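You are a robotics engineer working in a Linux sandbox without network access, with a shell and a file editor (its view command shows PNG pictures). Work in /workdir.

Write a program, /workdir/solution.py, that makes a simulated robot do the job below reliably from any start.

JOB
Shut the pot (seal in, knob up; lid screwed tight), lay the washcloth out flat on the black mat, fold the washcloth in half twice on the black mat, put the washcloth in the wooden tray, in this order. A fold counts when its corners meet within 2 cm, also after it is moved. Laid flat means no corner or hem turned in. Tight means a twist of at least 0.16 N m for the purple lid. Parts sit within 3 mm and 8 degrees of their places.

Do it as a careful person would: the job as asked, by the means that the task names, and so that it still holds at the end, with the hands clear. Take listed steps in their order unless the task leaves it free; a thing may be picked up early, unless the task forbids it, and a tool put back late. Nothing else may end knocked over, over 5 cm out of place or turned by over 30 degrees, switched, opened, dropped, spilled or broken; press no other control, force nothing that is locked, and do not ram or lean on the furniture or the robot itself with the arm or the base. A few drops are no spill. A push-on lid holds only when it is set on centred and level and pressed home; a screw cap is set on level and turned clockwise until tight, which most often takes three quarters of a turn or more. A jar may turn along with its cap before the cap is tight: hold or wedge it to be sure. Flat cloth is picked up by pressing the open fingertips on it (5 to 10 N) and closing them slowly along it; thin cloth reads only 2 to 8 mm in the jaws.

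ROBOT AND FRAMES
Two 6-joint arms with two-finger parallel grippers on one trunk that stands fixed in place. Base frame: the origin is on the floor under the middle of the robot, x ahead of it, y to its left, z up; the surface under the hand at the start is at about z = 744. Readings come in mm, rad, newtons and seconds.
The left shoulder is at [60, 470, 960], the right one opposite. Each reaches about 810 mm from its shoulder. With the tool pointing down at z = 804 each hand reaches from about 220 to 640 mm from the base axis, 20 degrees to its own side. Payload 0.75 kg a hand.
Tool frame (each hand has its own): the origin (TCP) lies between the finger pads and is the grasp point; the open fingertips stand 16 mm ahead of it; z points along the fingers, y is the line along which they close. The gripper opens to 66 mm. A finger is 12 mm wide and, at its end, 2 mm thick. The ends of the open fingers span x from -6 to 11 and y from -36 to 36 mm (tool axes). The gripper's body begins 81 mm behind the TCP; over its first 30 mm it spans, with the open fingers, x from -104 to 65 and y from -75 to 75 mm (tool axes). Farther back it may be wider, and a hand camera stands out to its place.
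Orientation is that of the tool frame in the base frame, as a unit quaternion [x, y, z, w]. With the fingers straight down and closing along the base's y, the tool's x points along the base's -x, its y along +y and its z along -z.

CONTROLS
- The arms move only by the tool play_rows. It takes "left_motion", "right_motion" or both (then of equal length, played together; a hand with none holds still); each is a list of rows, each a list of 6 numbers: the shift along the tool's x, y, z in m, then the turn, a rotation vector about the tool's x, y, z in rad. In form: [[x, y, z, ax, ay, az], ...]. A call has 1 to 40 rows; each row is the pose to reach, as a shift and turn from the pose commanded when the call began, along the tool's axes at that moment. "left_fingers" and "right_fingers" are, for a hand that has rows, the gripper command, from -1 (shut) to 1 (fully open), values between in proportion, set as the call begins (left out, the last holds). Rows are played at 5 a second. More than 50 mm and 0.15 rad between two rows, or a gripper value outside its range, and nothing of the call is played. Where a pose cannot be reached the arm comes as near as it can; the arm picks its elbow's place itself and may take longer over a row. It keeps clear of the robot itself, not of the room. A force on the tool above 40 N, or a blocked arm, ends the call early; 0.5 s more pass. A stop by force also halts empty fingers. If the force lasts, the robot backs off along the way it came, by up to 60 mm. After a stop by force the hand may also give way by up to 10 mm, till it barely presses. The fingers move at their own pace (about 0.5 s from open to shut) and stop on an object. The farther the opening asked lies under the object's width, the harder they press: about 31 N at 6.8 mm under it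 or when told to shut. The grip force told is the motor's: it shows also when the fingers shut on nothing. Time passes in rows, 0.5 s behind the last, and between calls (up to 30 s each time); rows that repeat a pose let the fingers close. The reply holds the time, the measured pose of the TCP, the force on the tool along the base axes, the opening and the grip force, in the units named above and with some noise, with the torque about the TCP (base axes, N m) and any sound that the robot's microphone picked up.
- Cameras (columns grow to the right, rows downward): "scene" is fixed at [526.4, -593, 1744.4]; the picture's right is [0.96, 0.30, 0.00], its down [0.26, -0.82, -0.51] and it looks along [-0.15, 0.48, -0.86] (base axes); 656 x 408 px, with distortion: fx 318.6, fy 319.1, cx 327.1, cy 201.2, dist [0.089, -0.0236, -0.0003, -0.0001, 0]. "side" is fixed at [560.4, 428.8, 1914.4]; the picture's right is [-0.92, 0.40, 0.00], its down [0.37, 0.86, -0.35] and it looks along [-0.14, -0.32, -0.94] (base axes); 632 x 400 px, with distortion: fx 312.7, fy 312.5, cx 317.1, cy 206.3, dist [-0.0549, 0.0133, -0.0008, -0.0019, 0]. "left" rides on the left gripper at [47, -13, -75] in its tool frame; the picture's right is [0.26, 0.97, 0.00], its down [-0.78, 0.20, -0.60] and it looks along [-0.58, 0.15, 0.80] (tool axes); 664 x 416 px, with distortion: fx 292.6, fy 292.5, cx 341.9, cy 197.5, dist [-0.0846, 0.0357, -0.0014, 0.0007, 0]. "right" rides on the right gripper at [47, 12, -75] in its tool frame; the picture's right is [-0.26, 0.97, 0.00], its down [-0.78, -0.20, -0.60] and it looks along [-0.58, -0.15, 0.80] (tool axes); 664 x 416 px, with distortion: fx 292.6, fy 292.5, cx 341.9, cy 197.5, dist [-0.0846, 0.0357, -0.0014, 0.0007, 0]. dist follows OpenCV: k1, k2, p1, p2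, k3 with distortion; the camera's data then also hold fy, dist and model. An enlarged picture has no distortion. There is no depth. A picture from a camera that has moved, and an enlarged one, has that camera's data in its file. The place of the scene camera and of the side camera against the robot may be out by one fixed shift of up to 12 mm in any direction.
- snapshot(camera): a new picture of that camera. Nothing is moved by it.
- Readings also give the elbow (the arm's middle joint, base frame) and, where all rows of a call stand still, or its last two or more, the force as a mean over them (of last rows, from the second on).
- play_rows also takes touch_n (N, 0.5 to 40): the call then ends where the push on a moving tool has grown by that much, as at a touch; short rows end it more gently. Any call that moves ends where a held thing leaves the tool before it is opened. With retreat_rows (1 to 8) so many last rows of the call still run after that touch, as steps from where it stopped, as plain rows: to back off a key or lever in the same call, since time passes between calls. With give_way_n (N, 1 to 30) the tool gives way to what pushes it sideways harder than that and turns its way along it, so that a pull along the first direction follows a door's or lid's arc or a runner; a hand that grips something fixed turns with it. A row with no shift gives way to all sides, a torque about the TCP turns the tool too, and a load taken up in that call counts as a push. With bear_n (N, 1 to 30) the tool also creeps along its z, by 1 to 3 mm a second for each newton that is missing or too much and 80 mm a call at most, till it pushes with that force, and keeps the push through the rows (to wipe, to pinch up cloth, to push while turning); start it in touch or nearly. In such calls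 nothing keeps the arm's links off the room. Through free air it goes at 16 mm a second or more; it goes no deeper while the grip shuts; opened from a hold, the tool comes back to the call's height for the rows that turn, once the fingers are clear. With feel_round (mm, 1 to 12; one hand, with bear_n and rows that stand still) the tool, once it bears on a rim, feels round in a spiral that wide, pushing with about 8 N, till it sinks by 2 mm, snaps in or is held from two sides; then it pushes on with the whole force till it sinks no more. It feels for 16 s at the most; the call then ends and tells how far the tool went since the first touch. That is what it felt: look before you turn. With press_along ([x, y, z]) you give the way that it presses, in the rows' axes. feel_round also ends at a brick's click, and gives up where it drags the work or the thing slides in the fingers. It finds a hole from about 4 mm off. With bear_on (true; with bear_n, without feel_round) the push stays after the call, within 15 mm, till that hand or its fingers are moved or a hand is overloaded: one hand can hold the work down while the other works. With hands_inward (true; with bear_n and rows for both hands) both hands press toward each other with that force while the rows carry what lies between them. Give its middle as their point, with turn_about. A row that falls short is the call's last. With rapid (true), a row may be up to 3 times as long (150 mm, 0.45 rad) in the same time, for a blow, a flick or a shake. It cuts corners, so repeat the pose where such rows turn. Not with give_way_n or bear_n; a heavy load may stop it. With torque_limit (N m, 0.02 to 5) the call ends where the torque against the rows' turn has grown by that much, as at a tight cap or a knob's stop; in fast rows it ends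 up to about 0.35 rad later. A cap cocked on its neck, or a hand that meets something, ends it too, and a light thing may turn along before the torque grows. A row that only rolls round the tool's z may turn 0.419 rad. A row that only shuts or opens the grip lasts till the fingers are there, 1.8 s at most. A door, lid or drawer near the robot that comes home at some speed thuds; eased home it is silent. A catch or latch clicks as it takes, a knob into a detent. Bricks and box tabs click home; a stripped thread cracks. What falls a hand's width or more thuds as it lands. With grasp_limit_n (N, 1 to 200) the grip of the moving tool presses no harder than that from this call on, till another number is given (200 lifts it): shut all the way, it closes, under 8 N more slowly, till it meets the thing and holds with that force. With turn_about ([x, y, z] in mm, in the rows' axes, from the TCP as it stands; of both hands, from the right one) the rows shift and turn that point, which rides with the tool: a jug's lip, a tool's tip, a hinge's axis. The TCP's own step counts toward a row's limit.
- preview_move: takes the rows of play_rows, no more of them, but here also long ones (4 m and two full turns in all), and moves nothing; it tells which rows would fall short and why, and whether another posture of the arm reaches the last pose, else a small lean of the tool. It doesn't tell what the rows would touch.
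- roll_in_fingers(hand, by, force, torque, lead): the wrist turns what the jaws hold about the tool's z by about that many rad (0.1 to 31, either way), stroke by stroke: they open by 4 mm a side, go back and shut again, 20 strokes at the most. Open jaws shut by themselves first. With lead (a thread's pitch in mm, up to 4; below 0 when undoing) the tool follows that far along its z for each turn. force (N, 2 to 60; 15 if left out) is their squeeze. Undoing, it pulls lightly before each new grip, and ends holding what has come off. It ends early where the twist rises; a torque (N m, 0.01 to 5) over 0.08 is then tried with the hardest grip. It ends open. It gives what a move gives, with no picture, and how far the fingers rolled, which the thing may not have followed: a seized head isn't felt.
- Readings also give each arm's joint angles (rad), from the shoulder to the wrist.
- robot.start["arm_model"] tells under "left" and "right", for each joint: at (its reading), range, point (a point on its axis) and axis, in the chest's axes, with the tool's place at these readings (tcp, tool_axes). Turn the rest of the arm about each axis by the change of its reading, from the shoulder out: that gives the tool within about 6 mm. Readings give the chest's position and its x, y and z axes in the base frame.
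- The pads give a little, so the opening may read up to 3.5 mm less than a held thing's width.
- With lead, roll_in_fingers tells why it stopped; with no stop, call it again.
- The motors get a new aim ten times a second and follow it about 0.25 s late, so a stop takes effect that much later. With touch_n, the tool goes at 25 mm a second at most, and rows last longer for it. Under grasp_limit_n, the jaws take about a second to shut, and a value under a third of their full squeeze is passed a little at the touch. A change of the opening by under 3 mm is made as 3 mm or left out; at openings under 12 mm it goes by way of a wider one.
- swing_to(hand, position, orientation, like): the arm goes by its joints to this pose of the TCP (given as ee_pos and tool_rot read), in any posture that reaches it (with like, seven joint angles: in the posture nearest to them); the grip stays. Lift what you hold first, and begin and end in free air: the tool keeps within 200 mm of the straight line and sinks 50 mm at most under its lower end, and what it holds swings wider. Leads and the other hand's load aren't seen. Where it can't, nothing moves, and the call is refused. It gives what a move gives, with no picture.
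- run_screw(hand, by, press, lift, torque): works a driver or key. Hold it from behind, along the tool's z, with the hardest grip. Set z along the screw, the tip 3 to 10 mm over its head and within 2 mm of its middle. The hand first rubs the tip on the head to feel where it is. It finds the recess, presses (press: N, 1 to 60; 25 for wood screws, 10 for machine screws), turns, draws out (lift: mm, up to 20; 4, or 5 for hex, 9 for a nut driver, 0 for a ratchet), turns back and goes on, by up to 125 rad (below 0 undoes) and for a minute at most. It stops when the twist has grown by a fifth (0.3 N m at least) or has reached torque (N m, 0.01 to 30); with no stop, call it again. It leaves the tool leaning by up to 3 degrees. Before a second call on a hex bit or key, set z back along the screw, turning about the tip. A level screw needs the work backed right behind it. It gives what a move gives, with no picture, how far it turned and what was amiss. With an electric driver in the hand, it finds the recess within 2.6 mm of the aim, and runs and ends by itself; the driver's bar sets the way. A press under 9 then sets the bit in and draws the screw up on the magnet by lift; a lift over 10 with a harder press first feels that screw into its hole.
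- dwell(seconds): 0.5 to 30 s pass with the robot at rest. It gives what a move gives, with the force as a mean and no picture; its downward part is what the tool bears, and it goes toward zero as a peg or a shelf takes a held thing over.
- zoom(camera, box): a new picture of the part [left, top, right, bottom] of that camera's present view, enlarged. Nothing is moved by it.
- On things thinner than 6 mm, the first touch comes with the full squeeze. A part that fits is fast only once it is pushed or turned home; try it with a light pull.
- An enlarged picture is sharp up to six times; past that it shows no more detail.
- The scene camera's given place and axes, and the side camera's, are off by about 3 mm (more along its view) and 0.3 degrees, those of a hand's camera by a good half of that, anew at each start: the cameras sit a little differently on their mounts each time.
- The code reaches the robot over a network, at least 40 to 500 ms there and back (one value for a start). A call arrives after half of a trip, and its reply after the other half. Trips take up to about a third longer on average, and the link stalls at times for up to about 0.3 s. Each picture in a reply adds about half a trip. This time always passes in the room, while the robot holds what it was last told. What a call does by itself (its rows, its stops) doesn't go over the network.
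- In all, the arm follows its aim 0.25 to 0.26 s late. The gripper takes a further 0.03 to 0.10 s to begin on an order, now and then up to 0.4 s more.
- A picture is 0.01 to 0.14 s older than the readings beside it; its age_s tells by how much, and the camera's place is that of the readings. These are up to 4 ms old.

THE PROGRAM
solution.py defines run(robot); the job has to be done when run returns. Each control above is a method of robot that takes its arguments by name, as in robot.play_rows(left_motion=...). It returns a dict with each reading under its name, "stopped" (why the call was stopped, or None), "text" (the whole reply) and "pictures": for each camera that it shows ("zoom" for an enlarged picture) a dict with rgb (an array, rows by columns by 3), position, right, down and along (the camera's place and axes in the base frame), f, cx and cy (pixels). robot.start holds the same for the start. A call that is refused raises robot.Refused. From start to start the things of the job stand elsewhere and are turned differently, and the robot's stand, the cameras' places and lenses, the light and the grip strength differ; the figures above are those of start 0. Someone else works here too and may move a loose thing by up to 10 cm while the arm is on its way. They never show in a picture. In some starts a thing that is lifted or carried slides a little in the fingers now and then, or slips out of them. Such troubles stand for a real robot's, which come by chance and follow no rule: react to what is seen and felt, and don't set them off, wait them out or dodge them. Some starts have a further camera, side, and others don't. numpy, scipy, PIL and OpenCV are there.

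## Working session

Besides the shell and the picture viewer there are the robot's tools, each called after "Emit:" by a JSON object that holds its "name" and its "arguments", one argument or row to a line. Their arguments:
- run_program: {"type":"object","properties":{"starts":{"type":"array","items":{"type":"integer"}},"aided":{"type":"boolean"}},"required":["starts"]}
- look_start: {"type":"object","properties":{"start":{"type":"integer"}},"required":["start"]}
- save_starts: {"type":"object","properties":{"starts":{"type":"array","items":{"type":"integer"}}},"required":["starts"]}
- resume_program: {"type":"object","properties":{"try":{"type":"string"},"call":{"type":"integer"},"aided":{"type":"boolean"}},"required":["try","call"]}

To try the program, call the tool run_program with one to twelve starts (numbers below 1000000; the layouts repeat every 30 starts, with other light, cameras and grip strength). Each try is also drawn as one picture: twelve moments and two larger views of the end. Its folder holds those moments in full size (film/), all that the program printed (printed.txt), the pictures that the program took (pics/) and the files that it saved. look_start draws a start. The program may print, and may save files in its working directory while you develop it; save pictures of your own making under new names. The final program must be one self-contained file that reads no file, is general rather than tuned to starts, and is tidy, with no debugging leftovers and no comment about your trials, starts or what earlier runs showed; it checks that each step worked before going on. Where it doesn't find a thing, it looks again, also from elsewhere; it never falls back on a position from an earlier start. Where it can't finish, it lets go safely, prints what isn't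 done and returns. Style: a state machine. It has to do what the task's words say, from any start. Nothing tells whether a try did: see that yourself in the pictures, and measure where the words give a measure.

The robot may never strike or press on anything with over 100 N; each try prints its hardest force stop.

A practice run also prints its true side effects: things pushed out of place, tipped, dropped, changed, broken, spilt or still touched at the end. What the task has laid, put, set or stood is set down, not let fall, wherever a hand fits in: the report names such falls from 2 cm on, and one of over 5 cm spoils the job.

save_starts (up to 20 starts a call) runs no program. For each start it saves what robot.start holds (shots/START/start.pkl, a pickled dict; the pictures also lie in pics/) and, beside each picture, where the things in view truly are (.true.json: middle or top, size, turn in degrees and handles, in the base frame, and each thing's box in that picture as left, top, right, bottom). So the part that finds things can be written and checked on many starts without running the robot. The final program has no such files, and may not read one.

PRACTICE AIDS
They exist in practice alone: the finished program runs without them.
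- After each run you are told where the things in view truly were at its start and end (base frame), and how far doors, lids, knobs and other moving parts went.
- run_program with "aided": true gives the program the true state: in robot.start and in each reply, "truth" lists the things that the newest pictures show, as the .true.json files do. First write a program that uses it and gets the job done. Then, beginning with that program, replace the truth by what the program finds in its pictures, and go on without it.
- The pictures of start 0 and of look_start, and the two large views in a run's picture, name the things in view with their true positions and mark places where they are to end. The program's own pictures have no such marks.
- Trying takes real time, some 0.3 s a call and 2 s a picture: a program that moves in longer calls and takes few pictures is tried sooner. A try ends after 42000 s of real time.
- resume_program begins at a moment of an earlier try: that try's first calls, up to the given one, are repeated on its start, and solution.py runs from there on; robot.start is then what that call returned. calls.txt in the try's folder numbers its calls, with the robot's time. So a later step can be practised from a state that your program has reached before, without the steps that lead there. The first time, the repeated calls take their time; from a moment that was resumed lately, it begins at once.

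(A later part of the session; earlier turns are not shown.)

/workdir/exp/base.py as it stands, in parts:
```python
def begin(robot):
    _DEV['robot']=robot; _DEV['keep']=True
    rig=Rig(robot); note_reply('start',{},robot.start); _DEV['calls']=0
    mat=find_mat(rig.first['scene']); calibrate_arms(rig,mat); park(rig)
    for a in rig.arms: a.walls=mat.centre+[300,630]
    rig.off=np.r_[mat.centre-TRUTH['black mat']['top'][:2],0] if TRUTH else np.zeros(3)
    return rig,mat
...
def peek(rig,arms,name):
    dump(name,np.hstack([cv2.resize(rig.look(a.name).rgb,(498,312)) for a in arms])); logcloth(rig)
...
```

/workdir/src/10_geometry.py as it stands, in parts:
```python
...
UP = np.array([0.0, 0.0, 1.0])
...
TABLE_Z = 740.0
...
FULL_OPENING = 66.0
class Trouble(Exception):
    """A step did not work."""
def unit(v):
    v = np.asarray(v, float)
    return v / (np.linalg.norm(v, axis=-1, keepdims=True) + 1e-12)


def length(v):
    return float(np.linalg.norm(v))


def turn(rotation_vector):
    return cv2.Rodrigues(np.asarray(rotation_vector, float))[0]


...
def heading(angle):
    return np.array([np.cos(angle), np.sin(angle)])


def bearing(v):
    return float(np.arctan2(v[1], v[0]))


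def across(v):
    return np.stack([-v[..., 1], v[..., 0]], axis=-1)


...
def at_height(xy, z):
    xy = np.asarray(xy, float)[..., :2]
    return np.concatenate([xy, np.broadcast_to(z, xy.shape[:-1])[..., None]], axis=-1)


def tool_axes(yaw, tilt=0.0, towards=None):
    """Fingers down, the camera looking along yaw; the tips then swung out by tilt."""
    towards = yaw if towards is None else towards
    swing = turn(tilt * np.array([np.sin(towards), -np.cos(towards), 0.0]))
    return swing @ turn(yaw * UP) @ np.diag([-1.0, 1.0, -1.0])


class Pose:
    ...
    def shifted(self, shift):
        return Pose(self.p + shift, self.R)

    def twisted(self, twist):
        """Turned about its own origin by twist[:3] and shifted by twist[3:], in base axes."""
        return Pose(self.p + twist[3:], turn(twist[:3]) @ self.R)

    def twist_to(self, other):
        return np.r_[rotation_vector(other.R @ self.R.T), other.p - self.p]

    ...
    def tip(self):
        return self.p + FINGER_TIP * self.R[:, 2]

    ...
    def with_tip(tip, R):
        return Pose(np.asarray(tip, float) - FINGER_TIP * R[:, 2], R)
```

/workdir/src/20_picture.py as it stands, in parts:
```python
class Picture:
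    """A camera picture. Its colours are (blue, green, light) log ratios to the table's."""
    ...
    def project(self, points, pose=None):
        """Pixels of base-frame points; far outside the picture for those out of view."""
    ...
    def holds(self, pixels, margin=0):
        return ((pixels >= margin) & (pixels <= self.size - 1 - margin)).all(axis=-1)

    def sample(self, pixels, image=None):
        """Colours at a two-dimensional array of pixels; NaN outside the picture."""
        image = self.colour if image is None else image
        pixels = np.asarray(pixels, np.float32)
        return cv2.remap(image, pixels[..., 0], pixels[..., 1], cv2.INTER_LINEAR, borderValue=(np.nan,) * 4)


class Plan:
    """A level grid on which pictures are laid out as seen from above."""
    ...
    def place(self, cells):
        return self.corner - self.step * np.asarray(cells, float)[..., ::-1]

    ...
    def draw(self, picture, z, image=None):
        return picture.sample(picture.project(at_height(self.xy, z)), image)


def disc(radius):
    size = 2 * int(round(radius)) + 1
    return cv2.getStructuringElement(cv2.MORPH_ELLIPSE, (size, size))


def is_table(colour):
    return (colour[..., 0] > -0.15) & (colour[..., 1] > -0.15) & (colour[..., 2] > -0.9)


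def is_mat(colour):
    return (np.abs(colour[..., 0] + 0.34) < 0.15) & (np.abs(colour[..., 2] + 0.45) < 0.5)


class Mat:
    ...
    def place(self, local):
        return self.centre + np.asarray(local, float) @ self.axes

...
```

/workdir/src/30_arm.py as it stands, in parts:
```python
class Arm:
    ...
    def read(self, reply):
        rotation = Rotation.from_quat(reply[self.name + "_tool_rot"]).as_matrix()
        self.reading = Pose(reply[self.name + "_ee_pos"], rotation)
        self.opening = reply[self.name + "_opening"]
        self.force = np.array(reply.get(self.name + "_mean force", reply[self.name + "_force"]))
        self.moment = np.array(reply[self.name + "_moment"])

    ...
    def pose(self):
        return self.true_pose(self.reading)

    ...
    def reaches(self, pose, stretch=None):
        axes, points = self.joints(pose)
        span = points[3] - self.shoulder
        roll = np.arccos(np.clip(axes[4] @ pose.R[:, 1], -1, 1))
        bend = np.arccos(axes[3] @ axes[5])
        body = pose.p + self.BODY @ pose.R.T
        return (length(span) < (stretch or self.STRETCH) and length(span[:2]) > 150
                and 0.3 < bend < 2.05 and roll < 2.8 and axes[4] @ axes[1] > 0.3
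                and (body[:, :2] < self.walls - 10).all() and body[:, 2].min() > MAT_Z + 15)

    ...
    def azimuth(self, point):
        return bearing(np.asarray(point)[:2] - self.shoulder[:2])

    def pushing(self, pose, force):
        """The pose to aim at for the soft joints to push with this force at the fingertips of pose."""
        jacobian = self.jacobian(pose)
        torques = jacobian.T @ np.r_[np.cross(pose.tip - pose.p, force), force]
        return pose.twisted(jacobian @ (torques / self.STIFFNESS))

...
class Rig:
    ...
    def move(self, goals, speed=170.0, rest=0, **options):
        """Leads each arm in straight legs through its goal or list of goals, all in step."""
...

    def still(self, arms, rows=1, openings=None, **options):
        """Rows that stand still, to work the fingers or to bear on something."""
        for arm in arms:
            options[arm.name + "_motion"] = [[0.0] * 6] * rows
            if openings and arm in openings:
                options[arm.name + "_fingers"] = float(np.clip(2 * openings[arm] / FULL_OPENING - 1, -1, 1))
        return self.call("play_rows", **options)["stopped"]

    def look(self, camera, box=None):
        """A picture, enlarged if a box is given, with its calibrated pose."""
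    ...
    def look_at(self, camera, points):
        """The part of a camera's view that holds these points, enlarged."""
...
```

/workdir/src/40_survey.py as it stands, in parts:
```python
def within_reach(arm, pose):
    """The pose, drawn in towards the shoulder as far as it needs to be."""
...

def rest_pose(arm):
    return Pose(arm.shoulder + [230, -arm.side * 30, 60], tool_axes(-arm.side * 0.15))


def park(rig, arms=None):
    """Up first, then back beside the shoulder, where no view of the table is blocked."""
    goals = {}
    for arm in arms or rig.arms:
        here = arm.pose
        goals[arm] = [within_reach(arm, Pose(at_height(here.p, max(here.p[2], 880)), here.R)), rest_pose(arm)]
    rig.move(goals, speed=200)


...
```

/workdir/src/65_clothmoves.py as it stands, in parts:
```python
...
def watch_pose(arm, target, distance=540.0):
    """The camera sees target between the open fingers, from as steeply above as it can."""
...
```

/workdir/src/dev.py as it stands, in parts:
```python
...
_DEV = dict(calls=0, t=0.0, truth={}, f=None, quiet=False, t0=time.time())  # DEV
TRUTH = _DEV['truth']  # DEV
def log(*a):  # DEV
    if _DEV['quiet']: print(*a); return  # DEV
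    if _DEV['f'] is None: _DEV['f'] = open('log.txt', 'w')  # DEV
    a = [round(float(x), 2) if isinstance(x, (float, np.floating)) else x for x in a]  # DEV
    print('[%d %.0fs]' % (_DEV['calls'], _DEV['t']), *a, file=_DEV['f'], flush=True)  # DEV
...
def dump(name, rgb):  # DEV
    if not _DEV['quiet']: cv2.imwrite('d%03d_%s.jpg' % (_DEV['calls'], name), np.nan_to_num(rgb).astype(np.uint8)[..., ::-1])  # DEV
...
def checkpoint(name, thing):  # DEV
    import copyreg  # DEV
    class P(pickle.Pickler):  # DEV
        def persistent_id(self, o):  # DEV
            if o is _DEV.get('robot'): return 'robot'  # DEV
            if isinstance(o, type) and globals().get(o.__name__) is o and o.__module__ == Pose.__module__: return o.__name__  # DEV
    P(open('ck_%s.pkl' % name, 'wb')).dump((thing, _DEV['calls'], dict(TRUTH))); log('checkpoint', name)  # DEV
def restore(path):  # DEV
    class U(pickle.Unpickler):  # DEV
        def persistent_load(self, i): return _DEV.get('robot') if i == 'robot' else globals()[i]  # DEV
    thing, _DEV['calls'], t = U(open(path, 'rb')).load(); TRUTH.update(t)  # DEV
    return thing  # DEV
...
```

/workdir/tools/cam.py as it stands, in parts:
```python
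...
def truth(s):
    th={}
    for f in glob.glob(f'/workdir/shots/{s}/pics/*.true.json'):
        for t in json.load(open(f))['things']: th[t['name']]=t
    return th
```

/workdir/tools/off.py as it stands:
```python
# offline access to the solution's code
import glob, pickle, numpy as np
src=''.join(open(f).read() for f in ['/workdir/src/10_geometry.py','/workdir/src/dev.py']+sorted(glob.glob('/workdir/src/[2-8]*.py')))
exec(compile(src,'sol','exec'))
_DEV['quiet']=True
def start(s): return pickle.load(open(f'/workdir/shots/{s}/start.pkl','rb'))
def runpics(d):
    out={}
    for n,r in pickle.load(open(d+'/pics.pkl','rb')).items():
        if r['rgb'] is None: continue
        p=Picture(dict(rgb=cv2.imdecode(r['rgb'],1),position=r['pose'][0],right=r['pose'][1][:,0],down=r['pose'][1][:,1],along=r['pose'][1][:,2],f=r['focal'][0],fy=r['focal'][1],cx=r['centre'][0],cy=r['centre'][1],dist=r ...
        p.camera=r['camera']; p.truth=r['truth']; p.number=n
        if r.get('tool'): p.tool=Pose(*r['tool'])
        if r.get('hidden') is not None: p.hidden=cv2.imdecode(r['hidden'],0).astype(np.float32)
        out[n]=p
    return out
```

```bash
cd /workdir
cat > src/50_rounds.py <<'E'
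def edge_field(picture, blur):
    """Each edge's direction as a doubled angle, of length 1 along the edge's ridge."""
    colour = cv2.GaussianBlur(picture.colour, (0, 0), blur)
    gx, gy = (cv2.Sobel(colour, -1, *order) / 8 for order in ((1, 0), (0, 1)))
    strength = cv2.dilate((gx * gx + gy * gy).sum(axis=2), disc(1.5 * blur + 1)) + (0.02 / (blur + 0.8)) ** 2
    return np.dstack([(gx * gx - gy * gy).sum(axis=2), (2 * gx * gy).sum(axis=2)]) / strength[..., None]


class Round:
    """A round thing, known by the colour of its face and by level circles (radius, height over its foot)."""

    RING = at_height(heading(np.linspace(0, 2 * np.pi, 60, endpoint=False)).T, 0.0)

    def __init__(self, name, circles, face_height, has_colour):
        self.name, self.circles, self.face_height, self.has_colour = name, circles, face_height, has_colour
        self.radius, self.height = circles[0]

    def box(self, foot, margin):
        return np.concatenate([foot + self.RING * (self.radius + margin) + z * UP for z in (0, self.height)])

    def fit(self, picture, foot, reach, step, rise=0.0):
        """The foot within reach, and within rise in height, at which the circles lie best on edges; how well they do."""
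        sight = foot + self.height * UP - picture.pose.p
        field = edge_field(picture, max(0.6, 0.8 * step * picture.focal[0] / length(sight)))
        shifts = np.arange(-reach, reach + 0.01, step)
        x, y, z = np.meshgrid(shifts, shifts, np.arange(-rise, rise + 0.01, 2 * step))
        feet = foot + np.column_stack([x.ravel(), y.ravel(), 0 * z.ravel()]) + z.reshape(-1, 1) * sight / sight[2]
        score = -0.01 * np.abs(z.ravel())
        for radius, height in self.circles:
            circle = radius * self.RING + height * UP
            pixels = picture.project(foot + circle)
            nx, ny = across(unit(np.roll(pixels, 1, axis=0) - np.roll(pixels, -1, axis=0))).T
            found = np.nan_to_num(picture.sample(picture.project(feet[:, None] + circle), field))
            score += (found[..., 0] * (nx * nx - ny * ny) + found[..., 1] * 2 * nx * ny).mean(axis=1) / len(self.circles)
        return feet[np.argmax(score)], float(score.max())

    def coloured(self, picture, foot):
        """The share of the face that has the thing's colour."""
        face = foot + self.face_height * UP + np.array([9, 12, 15])[:, None, None] * self.RING
        return float(self.has_colour(picture.sample(picture.project(face))).mean())

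    def measure(self, picture, foot, reach=14.0, rise=0.0, least=0.4):
        """The foot's exact place in a close picture; None if the thing is not near there."""
        foot = self.fit(picture, foot, reach, 1.0, rise)[0]
        foot, score = self.fit(picture, foot, 1.5, 0.25, 2.0)
        log("measure", self.name, foot, round(score, 2), round(self.coloured(picture, foot), 2))  # DEV
        dump_round(self, picture, foot)  # DEV
        return foot if score > least and self.coloured(picture, foot) > 0.4 else None

    def spot(self, picture, plan, foot_z=TABLE_Z):
        """The foot's place in a picture from afar; None if the thing does not show."""
        face = self.has_colour(plan.draw(picture, foot_z + self.face_height)).astype(np.float32)
        inner, outer = (cv2.blur(face, (int(size / plan.step),) * 2) for size in (28, 90))
        likeness = inner - outer
        best, best_score = None, 0.45
        for _ in range(6):
            cell = np.unravel_index(np.argmax(likeness), likeness.shape)
            if likeness[cell] < 0.25:
                break
            likeness[np.linalg.norm(plan.xy - plan.xy[cell], axis=2) < 35] = 0
            foot = self.fit(picture, at_height(plan.xy[cell], foot_z), 15.0, 1.5)[0]
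            foot, score = self.fit(picture, foot, 1.5, 0.5)
            _DEV.setdefault('spots', []).append((foot, score, self.coloured(picture, foot)))  # DEV
            if score > best_score and self.coloured(picture, foot) > 0.6:
                best, best_score = foot, score
        return best


def is_white(colour):
    return (np.abs(colour[..., 0] + 0.4) < 0.19) & (np.abs(colour[..., 1]) < 0.12) & (colour[..., 2] > -0.6)


def is_bright_white(colour):
    return is_white(colour) & (colour[..., 2] > -0.15)


def is_purple(colour):
    return colour[..., 1] < -0.17


def is_butter(colour):
    return (np.abs(colour[..., 0] + 0.8) < 0.3) & (np.abs(colour[..., 1] - 0.08) < 0.12)


POT_CIRCLES = ((24.3, 52.0), (21.0, 50.5))
SEAL = Round("seal", ((20.6, 2.0),), 2.0, is_white)
LID = Round("lid", ((27.2, 21.0),), 21.0, is_purple)
OPEN_POT = Round("open pot", POT_CIRCLES, 39.0, is_butter)
SEALED_POT = Round("sealed pot", POT_CIRCLES, 44.0, is_white)


E
cat >> src/dev.py <<'E'
def dump_round(part, picture, foot):  # DEV
    im = picture.rgb.copy()  # DEV
    for r, h in part.circles:  # DEV
        for q in picture.project(foot + r * part.RING + h * UP)[::2]: cv2.circle(im, tuple(q.round().astype(int).tolist()), 1, (0, 255, 0), -1)  # DEV
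    _DEV['round'] = im; dump(part.name.replace(' ', '_'), im)  # DEV
E
cat > /tmp/a.py <<'E'
import sys; sys.path.insert(0,'tools')
from off import *
import off
off.log=lambda *a:None
np.set_printoptions(precision=2)
for s in (0,3,11):
  P=runpics('runs/028_start%d'%s); rig,mat=restore('runs/028_start%d/ck_cal.pkl'%s)
  for name,part,ns in (('white seal',SEAL,(21,23,25,27,29)),('purple lid',LID,(33,35,37,39,41)),('body butter pot',OPEN_POT,(45,47,49,51,53))):
    c0=at_height(np.array(P[ns[0]].truth[name]['centre'][:2])+rig.off[:2],740); out=[]
    for n in ns:
        t=time.time(); f=part.fit(P[n],c0,14,1)[0]; f,sc=part.fit(P[n],f,1.5,.25,2); 
        face=f+part.face_height*UP+12*part.RING[None]
        out.append('%s %.2f c%.1f'%(f-c0,sc,part.coloured(P[n],f)))
    print(s,name[-4:],' | '.join(out), np.median(P[ns[2]].sample(P[ns[2]].project(face))[0],0),round(time.time()-t,2))
# afar: start pictures of the left hand
for s in range(0,50):
    S=start(s); p=Picture(S['pictures']['left']); import cam; T=cam.truth(s); plan=Plan([480,300],[300,400],2); out=[]
    for name,part in (('white seal',SEAL),('purple lid',LID),('body butter pot',OPEN_POT)):
        _DEV['spots']=[]; f=part.spot(p,plan); c=np.array(T[name]['centre']); px=p.project(c)
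        vis=p.holds(px,20) and p.sample(px[None,None])[0,0,2]>-1
        e=None if f is None else np.linalg.norm(f[:2]-c[:2])
        out.append('%s %s %s'%('vis' if vis else '---','None' if f is None else '%.0f'%e,[(int(np.linalg.norm(a[:2]-c[:2])),round(b,2),round(k,1)) for a,b,k in _DEV['spots'] if b>.3 or np.linalg.norm(a[:2]-c[:2])<45]))
    if s%2==0: print(s,' | '.join(out))
E
python3 /tmp/a.py 2>&1 | grep -v Warn
```

```text
0 seal [-4.25  4.75  0.  ] 0.82 c1.0 | [-4.25  4.75  0.  ] 0.87 c1.0 | [-4.6   4.65 -0.5 ] 0.86 c1.0 | [-4.14  4.87 -0.5 ] 0.81 c1.0 | [-3.89  4.68 -0.5 ] 0.87 c1.0 [-0.46  0.03 -0.14] 0.06
0  lid [-4.85  1.97  0.5 ] 0.76 c1.0 | [-4.85  1.8  -0.5 ] 0.75 c0.9 | [-3.66  2.02 -2.  ] 0.75 c1.0 | [-4.06  1.88 -1.5 ] 0.75 c0.9 | [-3.41  1.74 -1.5 ] 0.83 c1.0 [-0.72 -0.37 -1.07] 0.06
0  pot [-3.75  1.25  0.  ] 0.61 c1.0 | [-3.5   1.25  0.  ] 0.63 c1.0 | [-3.75  1.25  0.  ] 0.58 c1.0 | [-3.75  1.25  0.  ] 0.65 c1.0 | [-3.75  1.25  0.  ] 0.67 c1.0 [-0.87  0.1  -0.25] 0.06
3 seal [-1.75  1.25  0.  ] 0.89 c1.0 | [-1.13  1.68  0.5 ] 0.87 c1.0 | [-1.18  1.65  0.5 ] 0.84 c0.9 | [-1.25  1.5   0.  ] 0.87 c1.0 | [-1.25  1.25  0.  ] 0.87 c1.0 [-0.44  0.02 -0.33] 0.04
3  lid [-1.41  0.86  2.  ] 0.75 c1.0 | [-1.34  0.82  2.  ] 0.72 c1.0 | [-0.22  1.43  0.5 ] 0.68 c1.0 | [-1.37  0.79  2.  ] 0.72 c1.0 | [ 0.45  0.76 -0.5 ] 0.62 c1.0 [-0.75 -0.41 -1.32] 0.05
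3  pot [-2.35  1.26  0.5 ] 0.63 c1.0 | [-1.89  1.    0.5 ] 0.58 c1.0 | [-1.71  1.26  1.  ] 0.58 c1.0 | [-1.91  1.    0.5 ] 0.60 c1.0 | [-2.49  1.14  0.5 ] 0.70 c0.9 [-0.82  0.11 -0.51] 0.05
11 seal [-2.75  4.    0.  ] 0.77 c1.0 | [-2.75  3.5   0.  ] 0.90 c1.0 | [-2.81  3.27 -0.5 ] 0.85 c0.8 | [-2.75  3.5   0.  ] 0.88 c1.0 | [-2.5  3.5  0. ] 0.81 c1.0 [-0.48  0.01 -0.16] 0.05
11  lid [-2.35  4.71  0.5 ] 0.78 c1.0 | [-1.57  4.39 -1.5 ] 0.76 c1.0 | [-1.92  4.56 -2.  ] 0.76 c1.0 | [-1.65  4.47 -2.  ] 0.78 c1.0 | [-1.16  4.06 -1.5 ] 0.85 c1.0 [-0.75 -0.47 -1.09] 0.05
11  pot [-1.    2.25  0.  ] 0.66 c1.0 | [-1.25  2.    0.  ] 0.64 c1.0 | [-1.5   1.75  0.  ] 0.67 c1.0 | [-1.25  2.    0.  ] 0.65 c1.0 | [-1.41  1.54  0.5 ] 0.71 c0.9 [-0.79  0.09  0.04] 0.05
Traceback (most recent call last):
  File "/tmp/a.py", line 19, in <module>
    _DEV['spots']=[]; f=part.spot(p,plan); c=np.array(T[name]['centre']); px=p.project(c)
    ^^^^
NameError: name '_DEV' is not defined
```

```bash
cd /workdir && sed -i 's/^import off$/import off; _DEV=off._DEV/' /tmp/a.py && sed -i 's/((27.2, 21.0),)/((26.9, 21.0),)/' src/50_rounds.py && python3 /tmp/a.py 2>&1 | grep -v "Warn\|^.\{1,2\} seal\|^.\{1,2\}  pot" | cut -c1-230; cat > /tmp/b.py <<'E'
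import sys; sys.path.insert(0,'tools')
from off import *
ims=[]
for s in (0,3,11):
  P=runpics('runs/028_start%d'%s); ims.append(np.clip((P[37].rgb[:,150:520]/255.)**.55*255,0,255).astype(np.uint8))
cv2.imwrite('viz/a.png',cv2.resize(np.hstack(ims),None,fx=1.3,fy=1.3,interpolation=cv2.INTER_CUBIC)[...,::-1])
E
python3 /tmp/b.py
```

```text
0  lid [-4.45  1.94  1.  ] 0.72 c1.0 | [-4.5   1.75  0.  ] 0.74 c0.9 | [-4.29  1.82 -0.5 ] 0.75 c1.0 | [-4.5   1.75  0.  ] 0.77 c0.9 | [-4.75  1.75  0.  ] 0.85 c1.0 [-0.72 -0.39 -1.07] 0.05
3  lid [-1.16  1.1   2.  ] 0.64 c1.0 | [-1.09  1.06  2.  ] 0.69 c1.0 | [-0.63  1.21  2.  ] 0.67 c1.0 | [-1.13  1.04  2.  ] 0.68 c1.0 | [-0.9   0.73  1.  ] 0.60 c1.0 [-0.75 -0.41 -1.33] 0.04
11  lid [-2.3   4.63  1.5 ] 0.75 c1.0 | [-2.    4.25  0.  ] 0.78 c1.0 | [-2.33  4.41 -1.  ] 0.77 c1.0 | [-2.25  4.25  0.  ] 0.80 c1.0 | [-2.5  4.   0. ] 0.86 c1.0 [-0.74 -0.47 -1.09] 0.04
0 vis 10 [(10, 0.87, 1.0)] | vis 9 [(8, 0.84, 1.0), (9, 0.17, 0.9)] | vis 9 [(8, 0.63, 1.0)]
2 --- None [] | --- None [(16, 0.22, 0.4)] | vis 23 [(23, 0.49, 0.9)]
4 vis 10 [(9, 0.85, 1.0)] | vis 7 [(6, 0.85, 1.0), (15, 0.21, 0.8)] | vis None []
6 --- 13 [(12, 0.55, 0.8)] | vis 10 [(10, 0.73, 0.7)] | --- None [(11, 0.33, 0.5)]
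8 vis 21 [(20, 0.87, 1.0)] | vis 24 [(23, 0.79, 1.0), (35, 0.19, 0.8)] | vis None []
10 --- None [(183, 0.49, 0.5), (188, 0.78, 0.4)] | --- None [] | vis 20 [(20, 0.56, 1.0)]
12 vis 11 [(10, 0.88, 1.0), (155, 0.36, 0.2)] | vis 7 [(6, 0.81, 1.0), (13, 0.26, 0.9)] | --- None [(12, 0.39, 0.6)]
14 vis 9 [(8, 0.87, 1.0), (593, 0.38, 1.0), (575, 0.35, 1.0)] | vis 16 [(16, 0.85, 1.0), (21, 0.28, 0.9)] | --- 3 [(3, 0.55, 1.0)]
16 vis 17 [(17, 0.81, 1.0)] | vis 16 [(15, 0.8, 1.0), (17, 0.26, 1.0)] | --- None []
18 --- None [(102, 0.48, 0.6), (3, 0.35, 0.3)] | vis 3 [(3, 0.83, 1.0), (7, 0.24, 0.9)] | vis 2 [(2, 0.69, 1.0)]
20 vis 17 [(17, 0.87, 1.0)] | vis 11 [(10, 0.86, 1.0), (23, 0.25, 0.9)] | vis 4 [(4, 0.69, 1.0)]
22 --- None [] | --- None [(40, 0.2, 0.4)] | --- None []
24 vis 9 [(8, 0.88, 1.0)] | --- None [(6, 0.16, 0.4)] | vis 6 [(6, 0.67, 1.0)]
26 vis 28 [(27, 0.82, 1.0), (132, 0.46, 1.0)] | vis 50 [(49, 0.61, 1.0)] | vis None []
28 vis 27 [(27, 0.87, 1.0), (184, 0.46, 1.0)] | vis 25 [(24, 0.73, 1.0), (35, 0.24, 0.9)] | vis None []
30 vis 3 [(3, 0.8, 1.0), (263, 0.71, 1.0)] | vis 9 [(8, 0.8, 0.9)] | vis None []
32 vis 16 [(15, 0.87, 1.0)] | vis 19 [(19, 0.78, 0.9)] | vis 27 [(26, 0.57, 0.9)]
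34 vis 11 [(10, 0.88, 1.0), (145, 0.43, 0.8)] | vis 9 [(9, 0.84, 1.0), (10, 0.22, 0.9)] | vis None [(11, 0.41, 0.9)]
36 vis 19 [(19, 0.85, 1.0), (93, 0.44, 1.0), (434, 0.34, 1.0)] | vis 17 [(16, 0.79, 0.9), (7, 0.24, 0.4)] | vis None []
38 --- 20 [(19, 0.68, 1.0), (190, 0.39, 0.9)] | vis 22 [(21, 0.8, 1.0), (27, 0.18, 1.0)] | vis 23 [(22, 0.51, 1.0)]
40 --- 196 [(196, 0.46, 0.9)] | --- None [] | vis None []
42 vis 9 [(9, 0.89, 1.0)] | vis 7 [(7, 0.8, 1.0), (16, 0.48, 1.0)] | vis 14 [(14, 0.61, 1.0), (41, 0.14, 0.4)]
44 vis 6 [(6, 0.88, 1.0), (125, 0.54, 0.8)] | vis 9 [(8, 0.81, 0.8)] | --- 10 [(10, 0.57, 1.0)]
46 vis 17 [(17, 0.72, 1.0)] | vis 13 [(13, 0.81, 1.0), (15, 0.19, 0.8)] | --- None []
48 vis 8 [(7, 0.88, 1.0), (409, 0.33, 1.0)] | vis 7 [(7, 0.76, 1.0), (3, 0.48, 1.0)] | vis 7 [(7, 0.62, 1.0)]
```

View /workdir/viz/a.png

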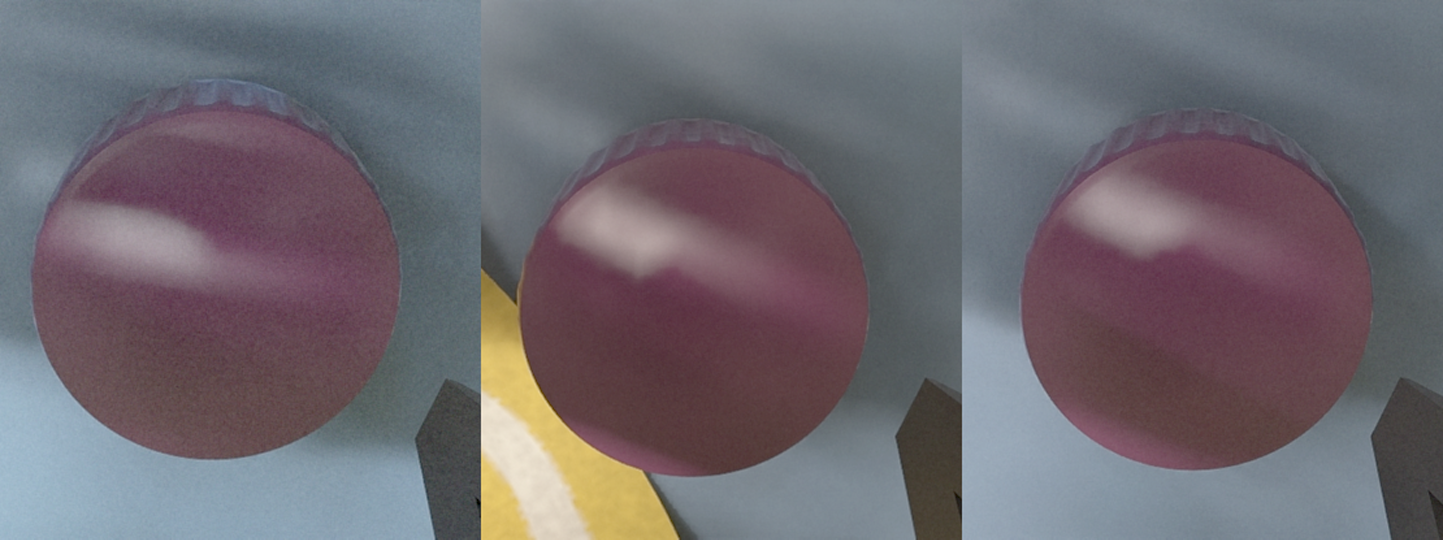

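```bash
cd /workdir && python3 - <<'E'
import re
s=open('src/50_rounds.py').read()
s=s.replace('''    def spot(self, picture, plan, foot_z=TABLE_Z):
        """The foot's place in a picture from afar; None if the thing does not show."""
        face = self.has_colour(plan.draw(picture, foot_z + self.face_height)).astype(np.float32)''','''    def spot(self, picture, plan, elsewhere=()):
        """The foot's place in a picture from afar, but for those ruled out; None if the thing does not show."""
        face = self.has_colour(plan.draw(picture, TABLE_Z + self.face_height)).astype(np.float32)''')
s=s.replace('at_height(plan.xy[cell], foot_z)','at_height(plan.xy[cell], TABLE_Z)')
s=s.replace('''            if score > best_score and self.coloured(picture, foot) > 0.6:
''','''            if (score > best_score and self.coloured(picture, foot) > 0.6
                    and all(length(foot - place) > 25 for place in elsewhere)):
''')
s=s.replace('''def is_bright_white(colour):
    return is_white(colour) & (colour[..., 2] > -0.15)


''','')
open('src/50_rounds.py','w').write(s)
s=open('src/30_arm.py').read()
s=s.replace('''        return (length(span) < (stretch or self.STRETCH) and length(span[:2]) > 150
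''','''        return (length(span) < (stretch or self.STRETCH) and length(span[:2]) > 120
                and points[2, 2] - self.shoulder[2] > 0.18 * self.upper
''')
s=s.replace("(body[:, :2] < self.walls - 10).all()","(body[:, :2] < self.walls - 8).all()")
s=s.replace('''    def still(self''','''    def settle(self, arm, pose, tolerance=0.5, **options):
        """Moves the hand to pose and corrects what it falls short by."""
        for _ in range(3):
            stopped = self.move({arm: pose}, rest=2, **options)
            log("   settle", arm.pose.twist_to(pose)[3:], np.degrees(arm.pose.twist_to(pose)[:3]))  # DEV
            if stopped or length(arm.pose.p - pose.p) < tolerance:
                break
        return stopped

    def shut(self, arms, force=200, rows=3):
        """Shuts the fingers where they stand."""
        aims = {arm: arm.reading.twisted(arm.strain) for arm in arms}
        self.still(arms, rows, {arm: 0 for arm in arms}, grasp_limit_n=force)
        for arm in arms:
            arm.strain = arm.reading.twist_to(aims[arm])

    def still(self''')
open('src/30_arm.py','w').write(s)
E
cat > src/55_pot.py <<'E'
class PotWork:
    """Finds, carries and fits the pot's parts with the left hand."""

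    TRAVEL_Z = TABLE_Z + 100
    # Where to look, from the mat's middle.
    SEARCH = ((-110, 330), (-110, 520), (-110, 140), (90, 330), (90, 520), (90, 140), (-200, 420), (-110, -40))
    # From the TCP to where the camera sees the pot past a held part.
    ASIDE = np.array([30.0, 72.0, 0.0])

    def __init__(self, rig, mat):
        self.rig, self.mat, self.arm = rig, mat, rig.left
        self.overviews = []

    def travel(self, pose, opening=None):
        """Up, across above everything on the table, and down to pose."""
        high = [end.shifted(max(0.0, self.TRAVEL_Z - end.tip[2]) * UP) for end in (self.arm.pose, pose)]
        self.rig.move({self.arm: high}, openings=None if opening is None else {self.arm: opening})
        return self.rig.settle(self.arm, pose, speed=100)

    def sightings(self, part):
        """Places where the part seems to stand: first in the pictures at hand, then in new ones."""
        plan, tried = Plan(self.mat.place([30, 280]), [300, 380], 2), []
        for source in self.overviews[::-1][:3] + [self.mat.place(place) for place in self.SEARCH]:
            if not isinstance(source, Picture):
                self.rig.move({self.arm: [lifted(self.arm, 860), watch_pose(self.arm, source, 400)]},
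                              speed=200, rest=2, openings={self.arm: FULL_OPENING})
                source = self.rig.look(self.arm.name)
                self.overviews.append(source)
            foot = part.spot(source, plan, tried)
            log("spot", part.name, foot)  # DEV
            if foot is not None:
                tried.append(foot)
                yield foot, source

    def grip_axes(self, part, foot, picture):
        """The hand's axes that keep it clear of the walls, and the fingers clear of what lies around."""
        around = np.array([[x, side * (part.radius + y), 0] for x in (-12, 0, 12) for y in range(6, 46, 4) for side in (-1, 1)])
        for tilt in (0.0, -0.15, -0.3, -0.45):
            choices = []
            for change in np.arange(-2.4, 2.41, 0.1):
                yaw = self.arm.azimuth(foot) + change
                if self.arm.reaches(Pose.with_tip(foot, tool_axes(yaw, tilt))):
                    colour = picture.sample(picture.project(foot + around @ tool_axes(yaw).T)[None])
                    clutter = ~(is_table(colour) | is_mat(colour) & (colour[..., 2] < -0.2) | (colour[..., 2] < -1.2))
                    choices.append((4 * clutter.mean() + 0.3 * abs(change), yaw))
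            if choices:
                log("grip yaw", np.degrees(min(choices)[1]), "tilt", tilt, "cost", min(choices)[0])  # DEV
                return tool_axes(min(choices)[1], tilt)
        raise Trouble(f"the {part.name} is out of reach")

    def measure(self, part, foot, **options):
        return part.measure(self.rig.look_at(self.arm.name, part.box(foot, 14)), foot, **options)

    def hover(self, part):
        """Brings the open hand over the part; returns the part's exact place."""
        for foot, picture in self.sightings(part):
            axes = self.grip_axes(part, foot, picture)
            self.travel(Pose.with_tip(foot + (part.height + 30) * UP, axes), FULL_OPENING)
            foot = self.measure(part, foot)
            if foot is not None:
                return foot
        raise Trouble(f"the {part.name} was not found")

    def pick(self, part, grip_height, width):
        """Takes the part with the fingertips at grip_height over its foot; returns its foot in the tool frame."""
        arm, rig = self.arm, self.rig
        foot = self.hover(part)
        grip = Pose.with_tip(foot + grip_height * UP, arm.pose.R)
        rig.settle(arm, grip.shifted((part.height - grip_height + 12) * UP), openings={arm: width + 18})
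        if rig.settle(arm, grip, 0.8, speed=40):
            raise Trouble(f"the fingers met something by the {part.name}")
        rig.shut([arm])
        log("picked", part.name, arm.opening, arm.pose.twist_to(grip)[3:])  # DEV
        if abs(arm.opening + 1.5 - width) > 4:
            raise Trouble(f"the fingers missed the {part.name}")
        return arm.pose.R.T @ (foot - arm.pose.p)

    def bring(self, part, held, pot_kind, pot):
        """Carries the held part to just over the pot; returns the pose in which its foot is level with the rim."""
        arm, rig = self.arm, self.rig
        start = arm.pose.R
        for change in sorted(np.arange(-3.1, 3.11, 0.1), key=abs):
            axes = turn((arm.azimuth(pot) + change - bearing(-start[:, 0])) * UP) @ start
            over = Pose(pot + (pot_kind.height + 22) * UP - axes @ held, axes)
            aside = over.shifted(-at_height(axes @ self.ASIDE, 0.0))
            if arm.reaches(over.shifted(-40 * UP)) and arm.reaches(aside):
                break
        else:
            raise Trouble("the pot is out of reach")
        if self.travel(aside):
            raise Trouble(f"the {part.name} was lost on the way")
        foot = self.measure(part, arm.pose.p + arm.pose.R @ held, reach=6.0, rise=6.0, least=0.3)
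        if foot is None:
            raise Trouble(f"the {part.name} does not sit in the fingers")
        log("held", held, arm.pose.R.T @ (foot - arm.pose.p))  # DEV
        held = arm.pose.R.T @ (foot - arm.pose.p)
        pot = self.measure(pot_kind, pot)
        if pot is None:
            raise Trouble("the pot has moved")
        level = Pose(pot + pot_kind.height * UP - axes @ held, axes)
        rig.move({arm: level.shifted(20 * UP)}, speed=100)
        rig.settle(arm, level.shifted(5 * UP), 0.4, speed=40)
        return level, pot


E
python3 - <<'E'
s=open('/workdir/src/40_survey.py').read()
s=s.replace('''def rest_pose''','''def lifted(arm, z):
    """The hand's pose, raised to z if it is lower."""
    here = arm.pose
    return within_reach(arm, Pose(at_height(here.p, max(here.p[2], z)), here.R))


def rest_pose''')
s=s.replace('''    goals = {}
    for arm in arms or rig.arms:
        here = arm.pose
        goals[arm] = [within_reach(arm, Pose(at_height(here.p, max(here.p[2], 880)), here.R)), rest_pose(arm)]
    rig.move(goals, speed=200)''','''    rig.move({arm: [lifted(arm, 880), rest_pose(arm)] for arm in arms or rig.arms}, speed=200)''')
open('/workdir/src/40_survey.py','w').write(s)
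s=open('/workdir/exp/base.py').read()
s=s.replace("a.walls=mat.centre+[300,630]","a.walls=mat.centre+[305,655]")
open('/workdir/exp/base.py','w').write(s)
E
cat > exp/p2.py <<'E'
def tr(rig,*names):
    for n in names: t=TRUTH[n]; log('  T',n,t['centre'],'yaw',t['yaw'],'tilt',t['tilt'],t['foot_top_z'],{k:v for k,v in t.items() if k not in('name','centre','yaw','tilt','foot_top_z','size','box')})
def main(robot):
    rig,mat=begin(robot); L,R=rig.arms; W=PotWork(rig,mat); POT='body butter pot'
    pot=W.hover(OPEN_POT); tr(rig,POT)
    held=W.pick(SEAL,4.0,12.4)
    level,pot=W.bring(SEAL,held,OPEN_POT,pot)
    G=level.shifted(-9.5*UP)
    def rec(tag,G): log(tag,'off',G.twist_to(L.pose)[3:],'F',L.force,'M',L.moment*100,'open',L.opening)
    rig.move({L:G.shifted(2*UP)},speed=25,rest=2,touching=True); rec('down',G)
    for f in (6,14,27):
        rig.move({L:L.pushing(G,-UP*f)},speed=25,rest=2,touching=True); rec('push %d'%f,G)
    rig.move({L:L.pushing(G,-UP*4)},speed=40,rest=1,touching=True); rec('ease',G)
    rig.still([L],2,{L:24}); rig.settle(L,G.shifted(40*UP),5,speed=80); rig.still([L],2,{L:66})
    pot=W.measure(SEALED_POT,pot); tr(rig,POT,'white seal')
    checkpoint('sealed',(rig,mat,W,pot))
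    held=W.pick(LID,6.0,55)
    level,pot=W.bring(LID,held,SEALED_POT,pot)
    checkpoint('over',(rig,mat,W,pot,level))
    for d in (0,4,8,12):
        G=level.shifted(-d*UP); rig.move({L:G},speed=25,rest=2,touching=True); rec('lid %d'%d,level)
    peek(rig,[L],'on'); tr(rig,POT,'purple lid')
    rig.still([L],3,{L:66}); peek(rig,[L],'free'); tr(rig,POT,'purple lid')
    checkpoint('on',(rig,mat,W,pot,level))
E
./mk exp/base.py exp/p2.py
```

```text
(no output)
```

Emit:
{"name": "run_program", "arguments": {
  "starts": [0,3,11,17],
  "aided": true
}}

```text
start 0: the program ran to its end; ended at 56 s after 40 calls; force stops 0; side effects: butter seal is still touched; picture: runs/029_start0/film.png
truly, at the start (base frame, mm): body butter pot middle [329.0, 371.0, 766.0], turned -95.0 degrees; white seal middle [410.0, 619.0, 746.0], turned 43.0 degrees; purple lid middle [315.0, 464.0, 750.0], turned -130.0 degrees; washcloth middle [557.0, 480.0, 757.0], its own corners [[566.0, 472.0, 741.0], [602.0, 387.0, 741.0], [498.0, 544.0, 741.0], [534.0, 624.0, 746.0]], 30% lying open; black mat top [490.0, 50.0, 744.0], turned -90.0 degrees; cloth tray top [495.0, -363.0, 746.0], turned -90.0 degrees
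truly, at the end (base frame, mm): body butter pot middle [329.0, 371.0, 766.0], turned -95.0 degrees; white seal middle [334.0, 295.0, 820.0], turned 49.0 degrees; purple lid middle [315.0, 464.0, 750.0], turned -130.0 degrees; washcloth middle [557.0, 480.0, 757.0], its own corners [[566.0, 472.0, 741.0], [602.0, 387.0, 741.0], [498.0, 544.0, 741.0], [534.0, 624.0, 746.0]], 30% lying open; black mat top [490.0, 50.0, 744.0], turned -90.0 degrees; cloth tray top [495.0, -363.0, 746.0], turned -90.0 degrees; wooden tray middle [495.0, -363.0, 754.0], turned -90.0 degrees
EXC

start 3: the program ran to its end; ended at 53 s after 43 calls; force stops 0; side effects: butter seal is still touched; picture: runs/029_start3/film.png
truly, at the start (base frame, mm): body butter pot middle [446.0, 355.0, 766.0], turned 69.0 degrees; white seal middle [415.0, 537.0, 746.0], turned -52.0 degrees; purple lid middle [506.0, 480.0, 751.0], turned 1.0 degrees; washcloth middle [615.0, 383.0, 757.0], its own corners [[627.0, 353.0, 745.0], [673.0, 286.0, 741.0], [544.0, 415.0, 745.0], [616.0, 527.0, 743.0]], 33% lying open; black mat top [590.0, 0.0, 744.0], turned -90.0 degrees; cloth tray top [541.0, -382.0, 746.0], turned -90.0 degrees
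truly, at the end (base frame, mm): body butter pot middle [446.0, 355.0, 766.0], turned 69.0 degrees; white seal middle [454.0, 277.0, 820.0], turned -81.0 degrees; purple lid middle [506.0, 480.0, 751.0], turned 1.0 degrees; washcloth middle [615.0, 383.0, 757.0], its own corners [[627.0, 353.0, 745.0], [673.0, 286.0, 741.0], [544.0, 415.0, 745.0], [616.0, 527.0, 743.0]], 33% lying open; black mat top [590.0, 0.0, 744.0], turned -90.0 degrees; cloth tray top [541.0, -382.0, 746.0], turned -90.0 degrees; wooden tray middle [541.0, -382.0, 754.0], turned -90.0 degrees
EXC

start 11: the program ran to its end; ended at 78 s after 50 calls; force stops 0; side effects: butter seal is still touched; picture: runs/029_start11/film.png
truly, at the start (base frame, mm): body butter pot middle [298.0, 301.0, 766.0], turned -161.0 degrees; white seal middle [233.0, 428.0, 746.0], turned 97.0 degrees; purple lid middle [333.0, 467.0, 750.0], turned -138.0 degrees; washcloth middle [534.0, 377.0, 756.0], its own corners [[569.0, 379.0, 746.0], [573.0, 287.0, 741.0], [475.0, 414.0, 741.0], [500.0, 529.0, 744.0]], 29% lying open; black mat top [440.0, 0.0, 744.0], turned -90.0 degrees; cloth tray top [498.0, -369.0, 746.0], turned -84.0 degrees
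truly, at the end (base frame, mm): body butter pot middle [372.0, 261.0, 766.0], turned -163.0 degrees; white seal middle [357.0, 187.0, 820.0], turned 75.0 degrees; purple lid middle [333.0, 467.0, 750.0], turned -138.0 degrees; washcloth middle [534.0, 377.0, 756.0], its own corners [[569.0, 379.0, 746.0], [573.0, 287.0, 741.0], [475.0, 414.0, 741.0], [500.0, 529.0, 744.0]], 29% lying open; black mat top [440.0, 0.0, 744.0], turned -90.0 degrees; cloth tray top [498.0, -369.0, 746.0], turned -84.0 degrees; wooden tray middle [498.0, -369.0, 754.0], turned -84.0 degrees
EXC

start 17: the program ran to its end; ended at 104 s after 84 calls; force stops 0; side effects: none; picture: runs/029_start17/film.png
truly, at the start (base frame, mm): body butter pot middle [381.0, 340.0, 766.0], turned 1.0 degrees; white seal middle [367.0, 270.0, 746.0], turned -107.0 degrees; purple lid middle [412.0, 439.0, 750.0], turned 103.0 degrees; washcloth middle [634.0, 390.0, 760.0], its own corners [[635.0, 375.0, 741.0], [657.0, 295.0, 741.0], [556.0, 441.0, 741.0], [628.0, 523.0, 742.0]], 27% lying open; black mat top [540.0, 0.0, 744.0], turned -90.0 degrees; cloth tray top [494.0, -378.0, 746.0], turned -89.0 degrees
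truly, at the end (base frame, mm): body butter pot middle [381.0, 340.0, 766.0], turned 1.0 degrees; white seal middle [381.0, 340.0, 792.0], turned -73.0 degrees; purple lid middle [381.0, 340.0, 798.0], turned 86.0 degrees; washcloth middle [634.0, 390.0, 760.0], its own corners [[635.0, 375.0, 741.0], [657.0, 295.0, 741.0], [556.0, 441.0, 741.0], [628.0, 523.0, 742.0]], 27% lying open; black mat top [540.0, 0.0, 744.0], turned -90.0 degrees; cloth tray top [494.0, -378.0, 746.0], turned -89.0 degrees; wooden tray middle [494.0, -378.0, 754.0], turned -89.0 degrees
```

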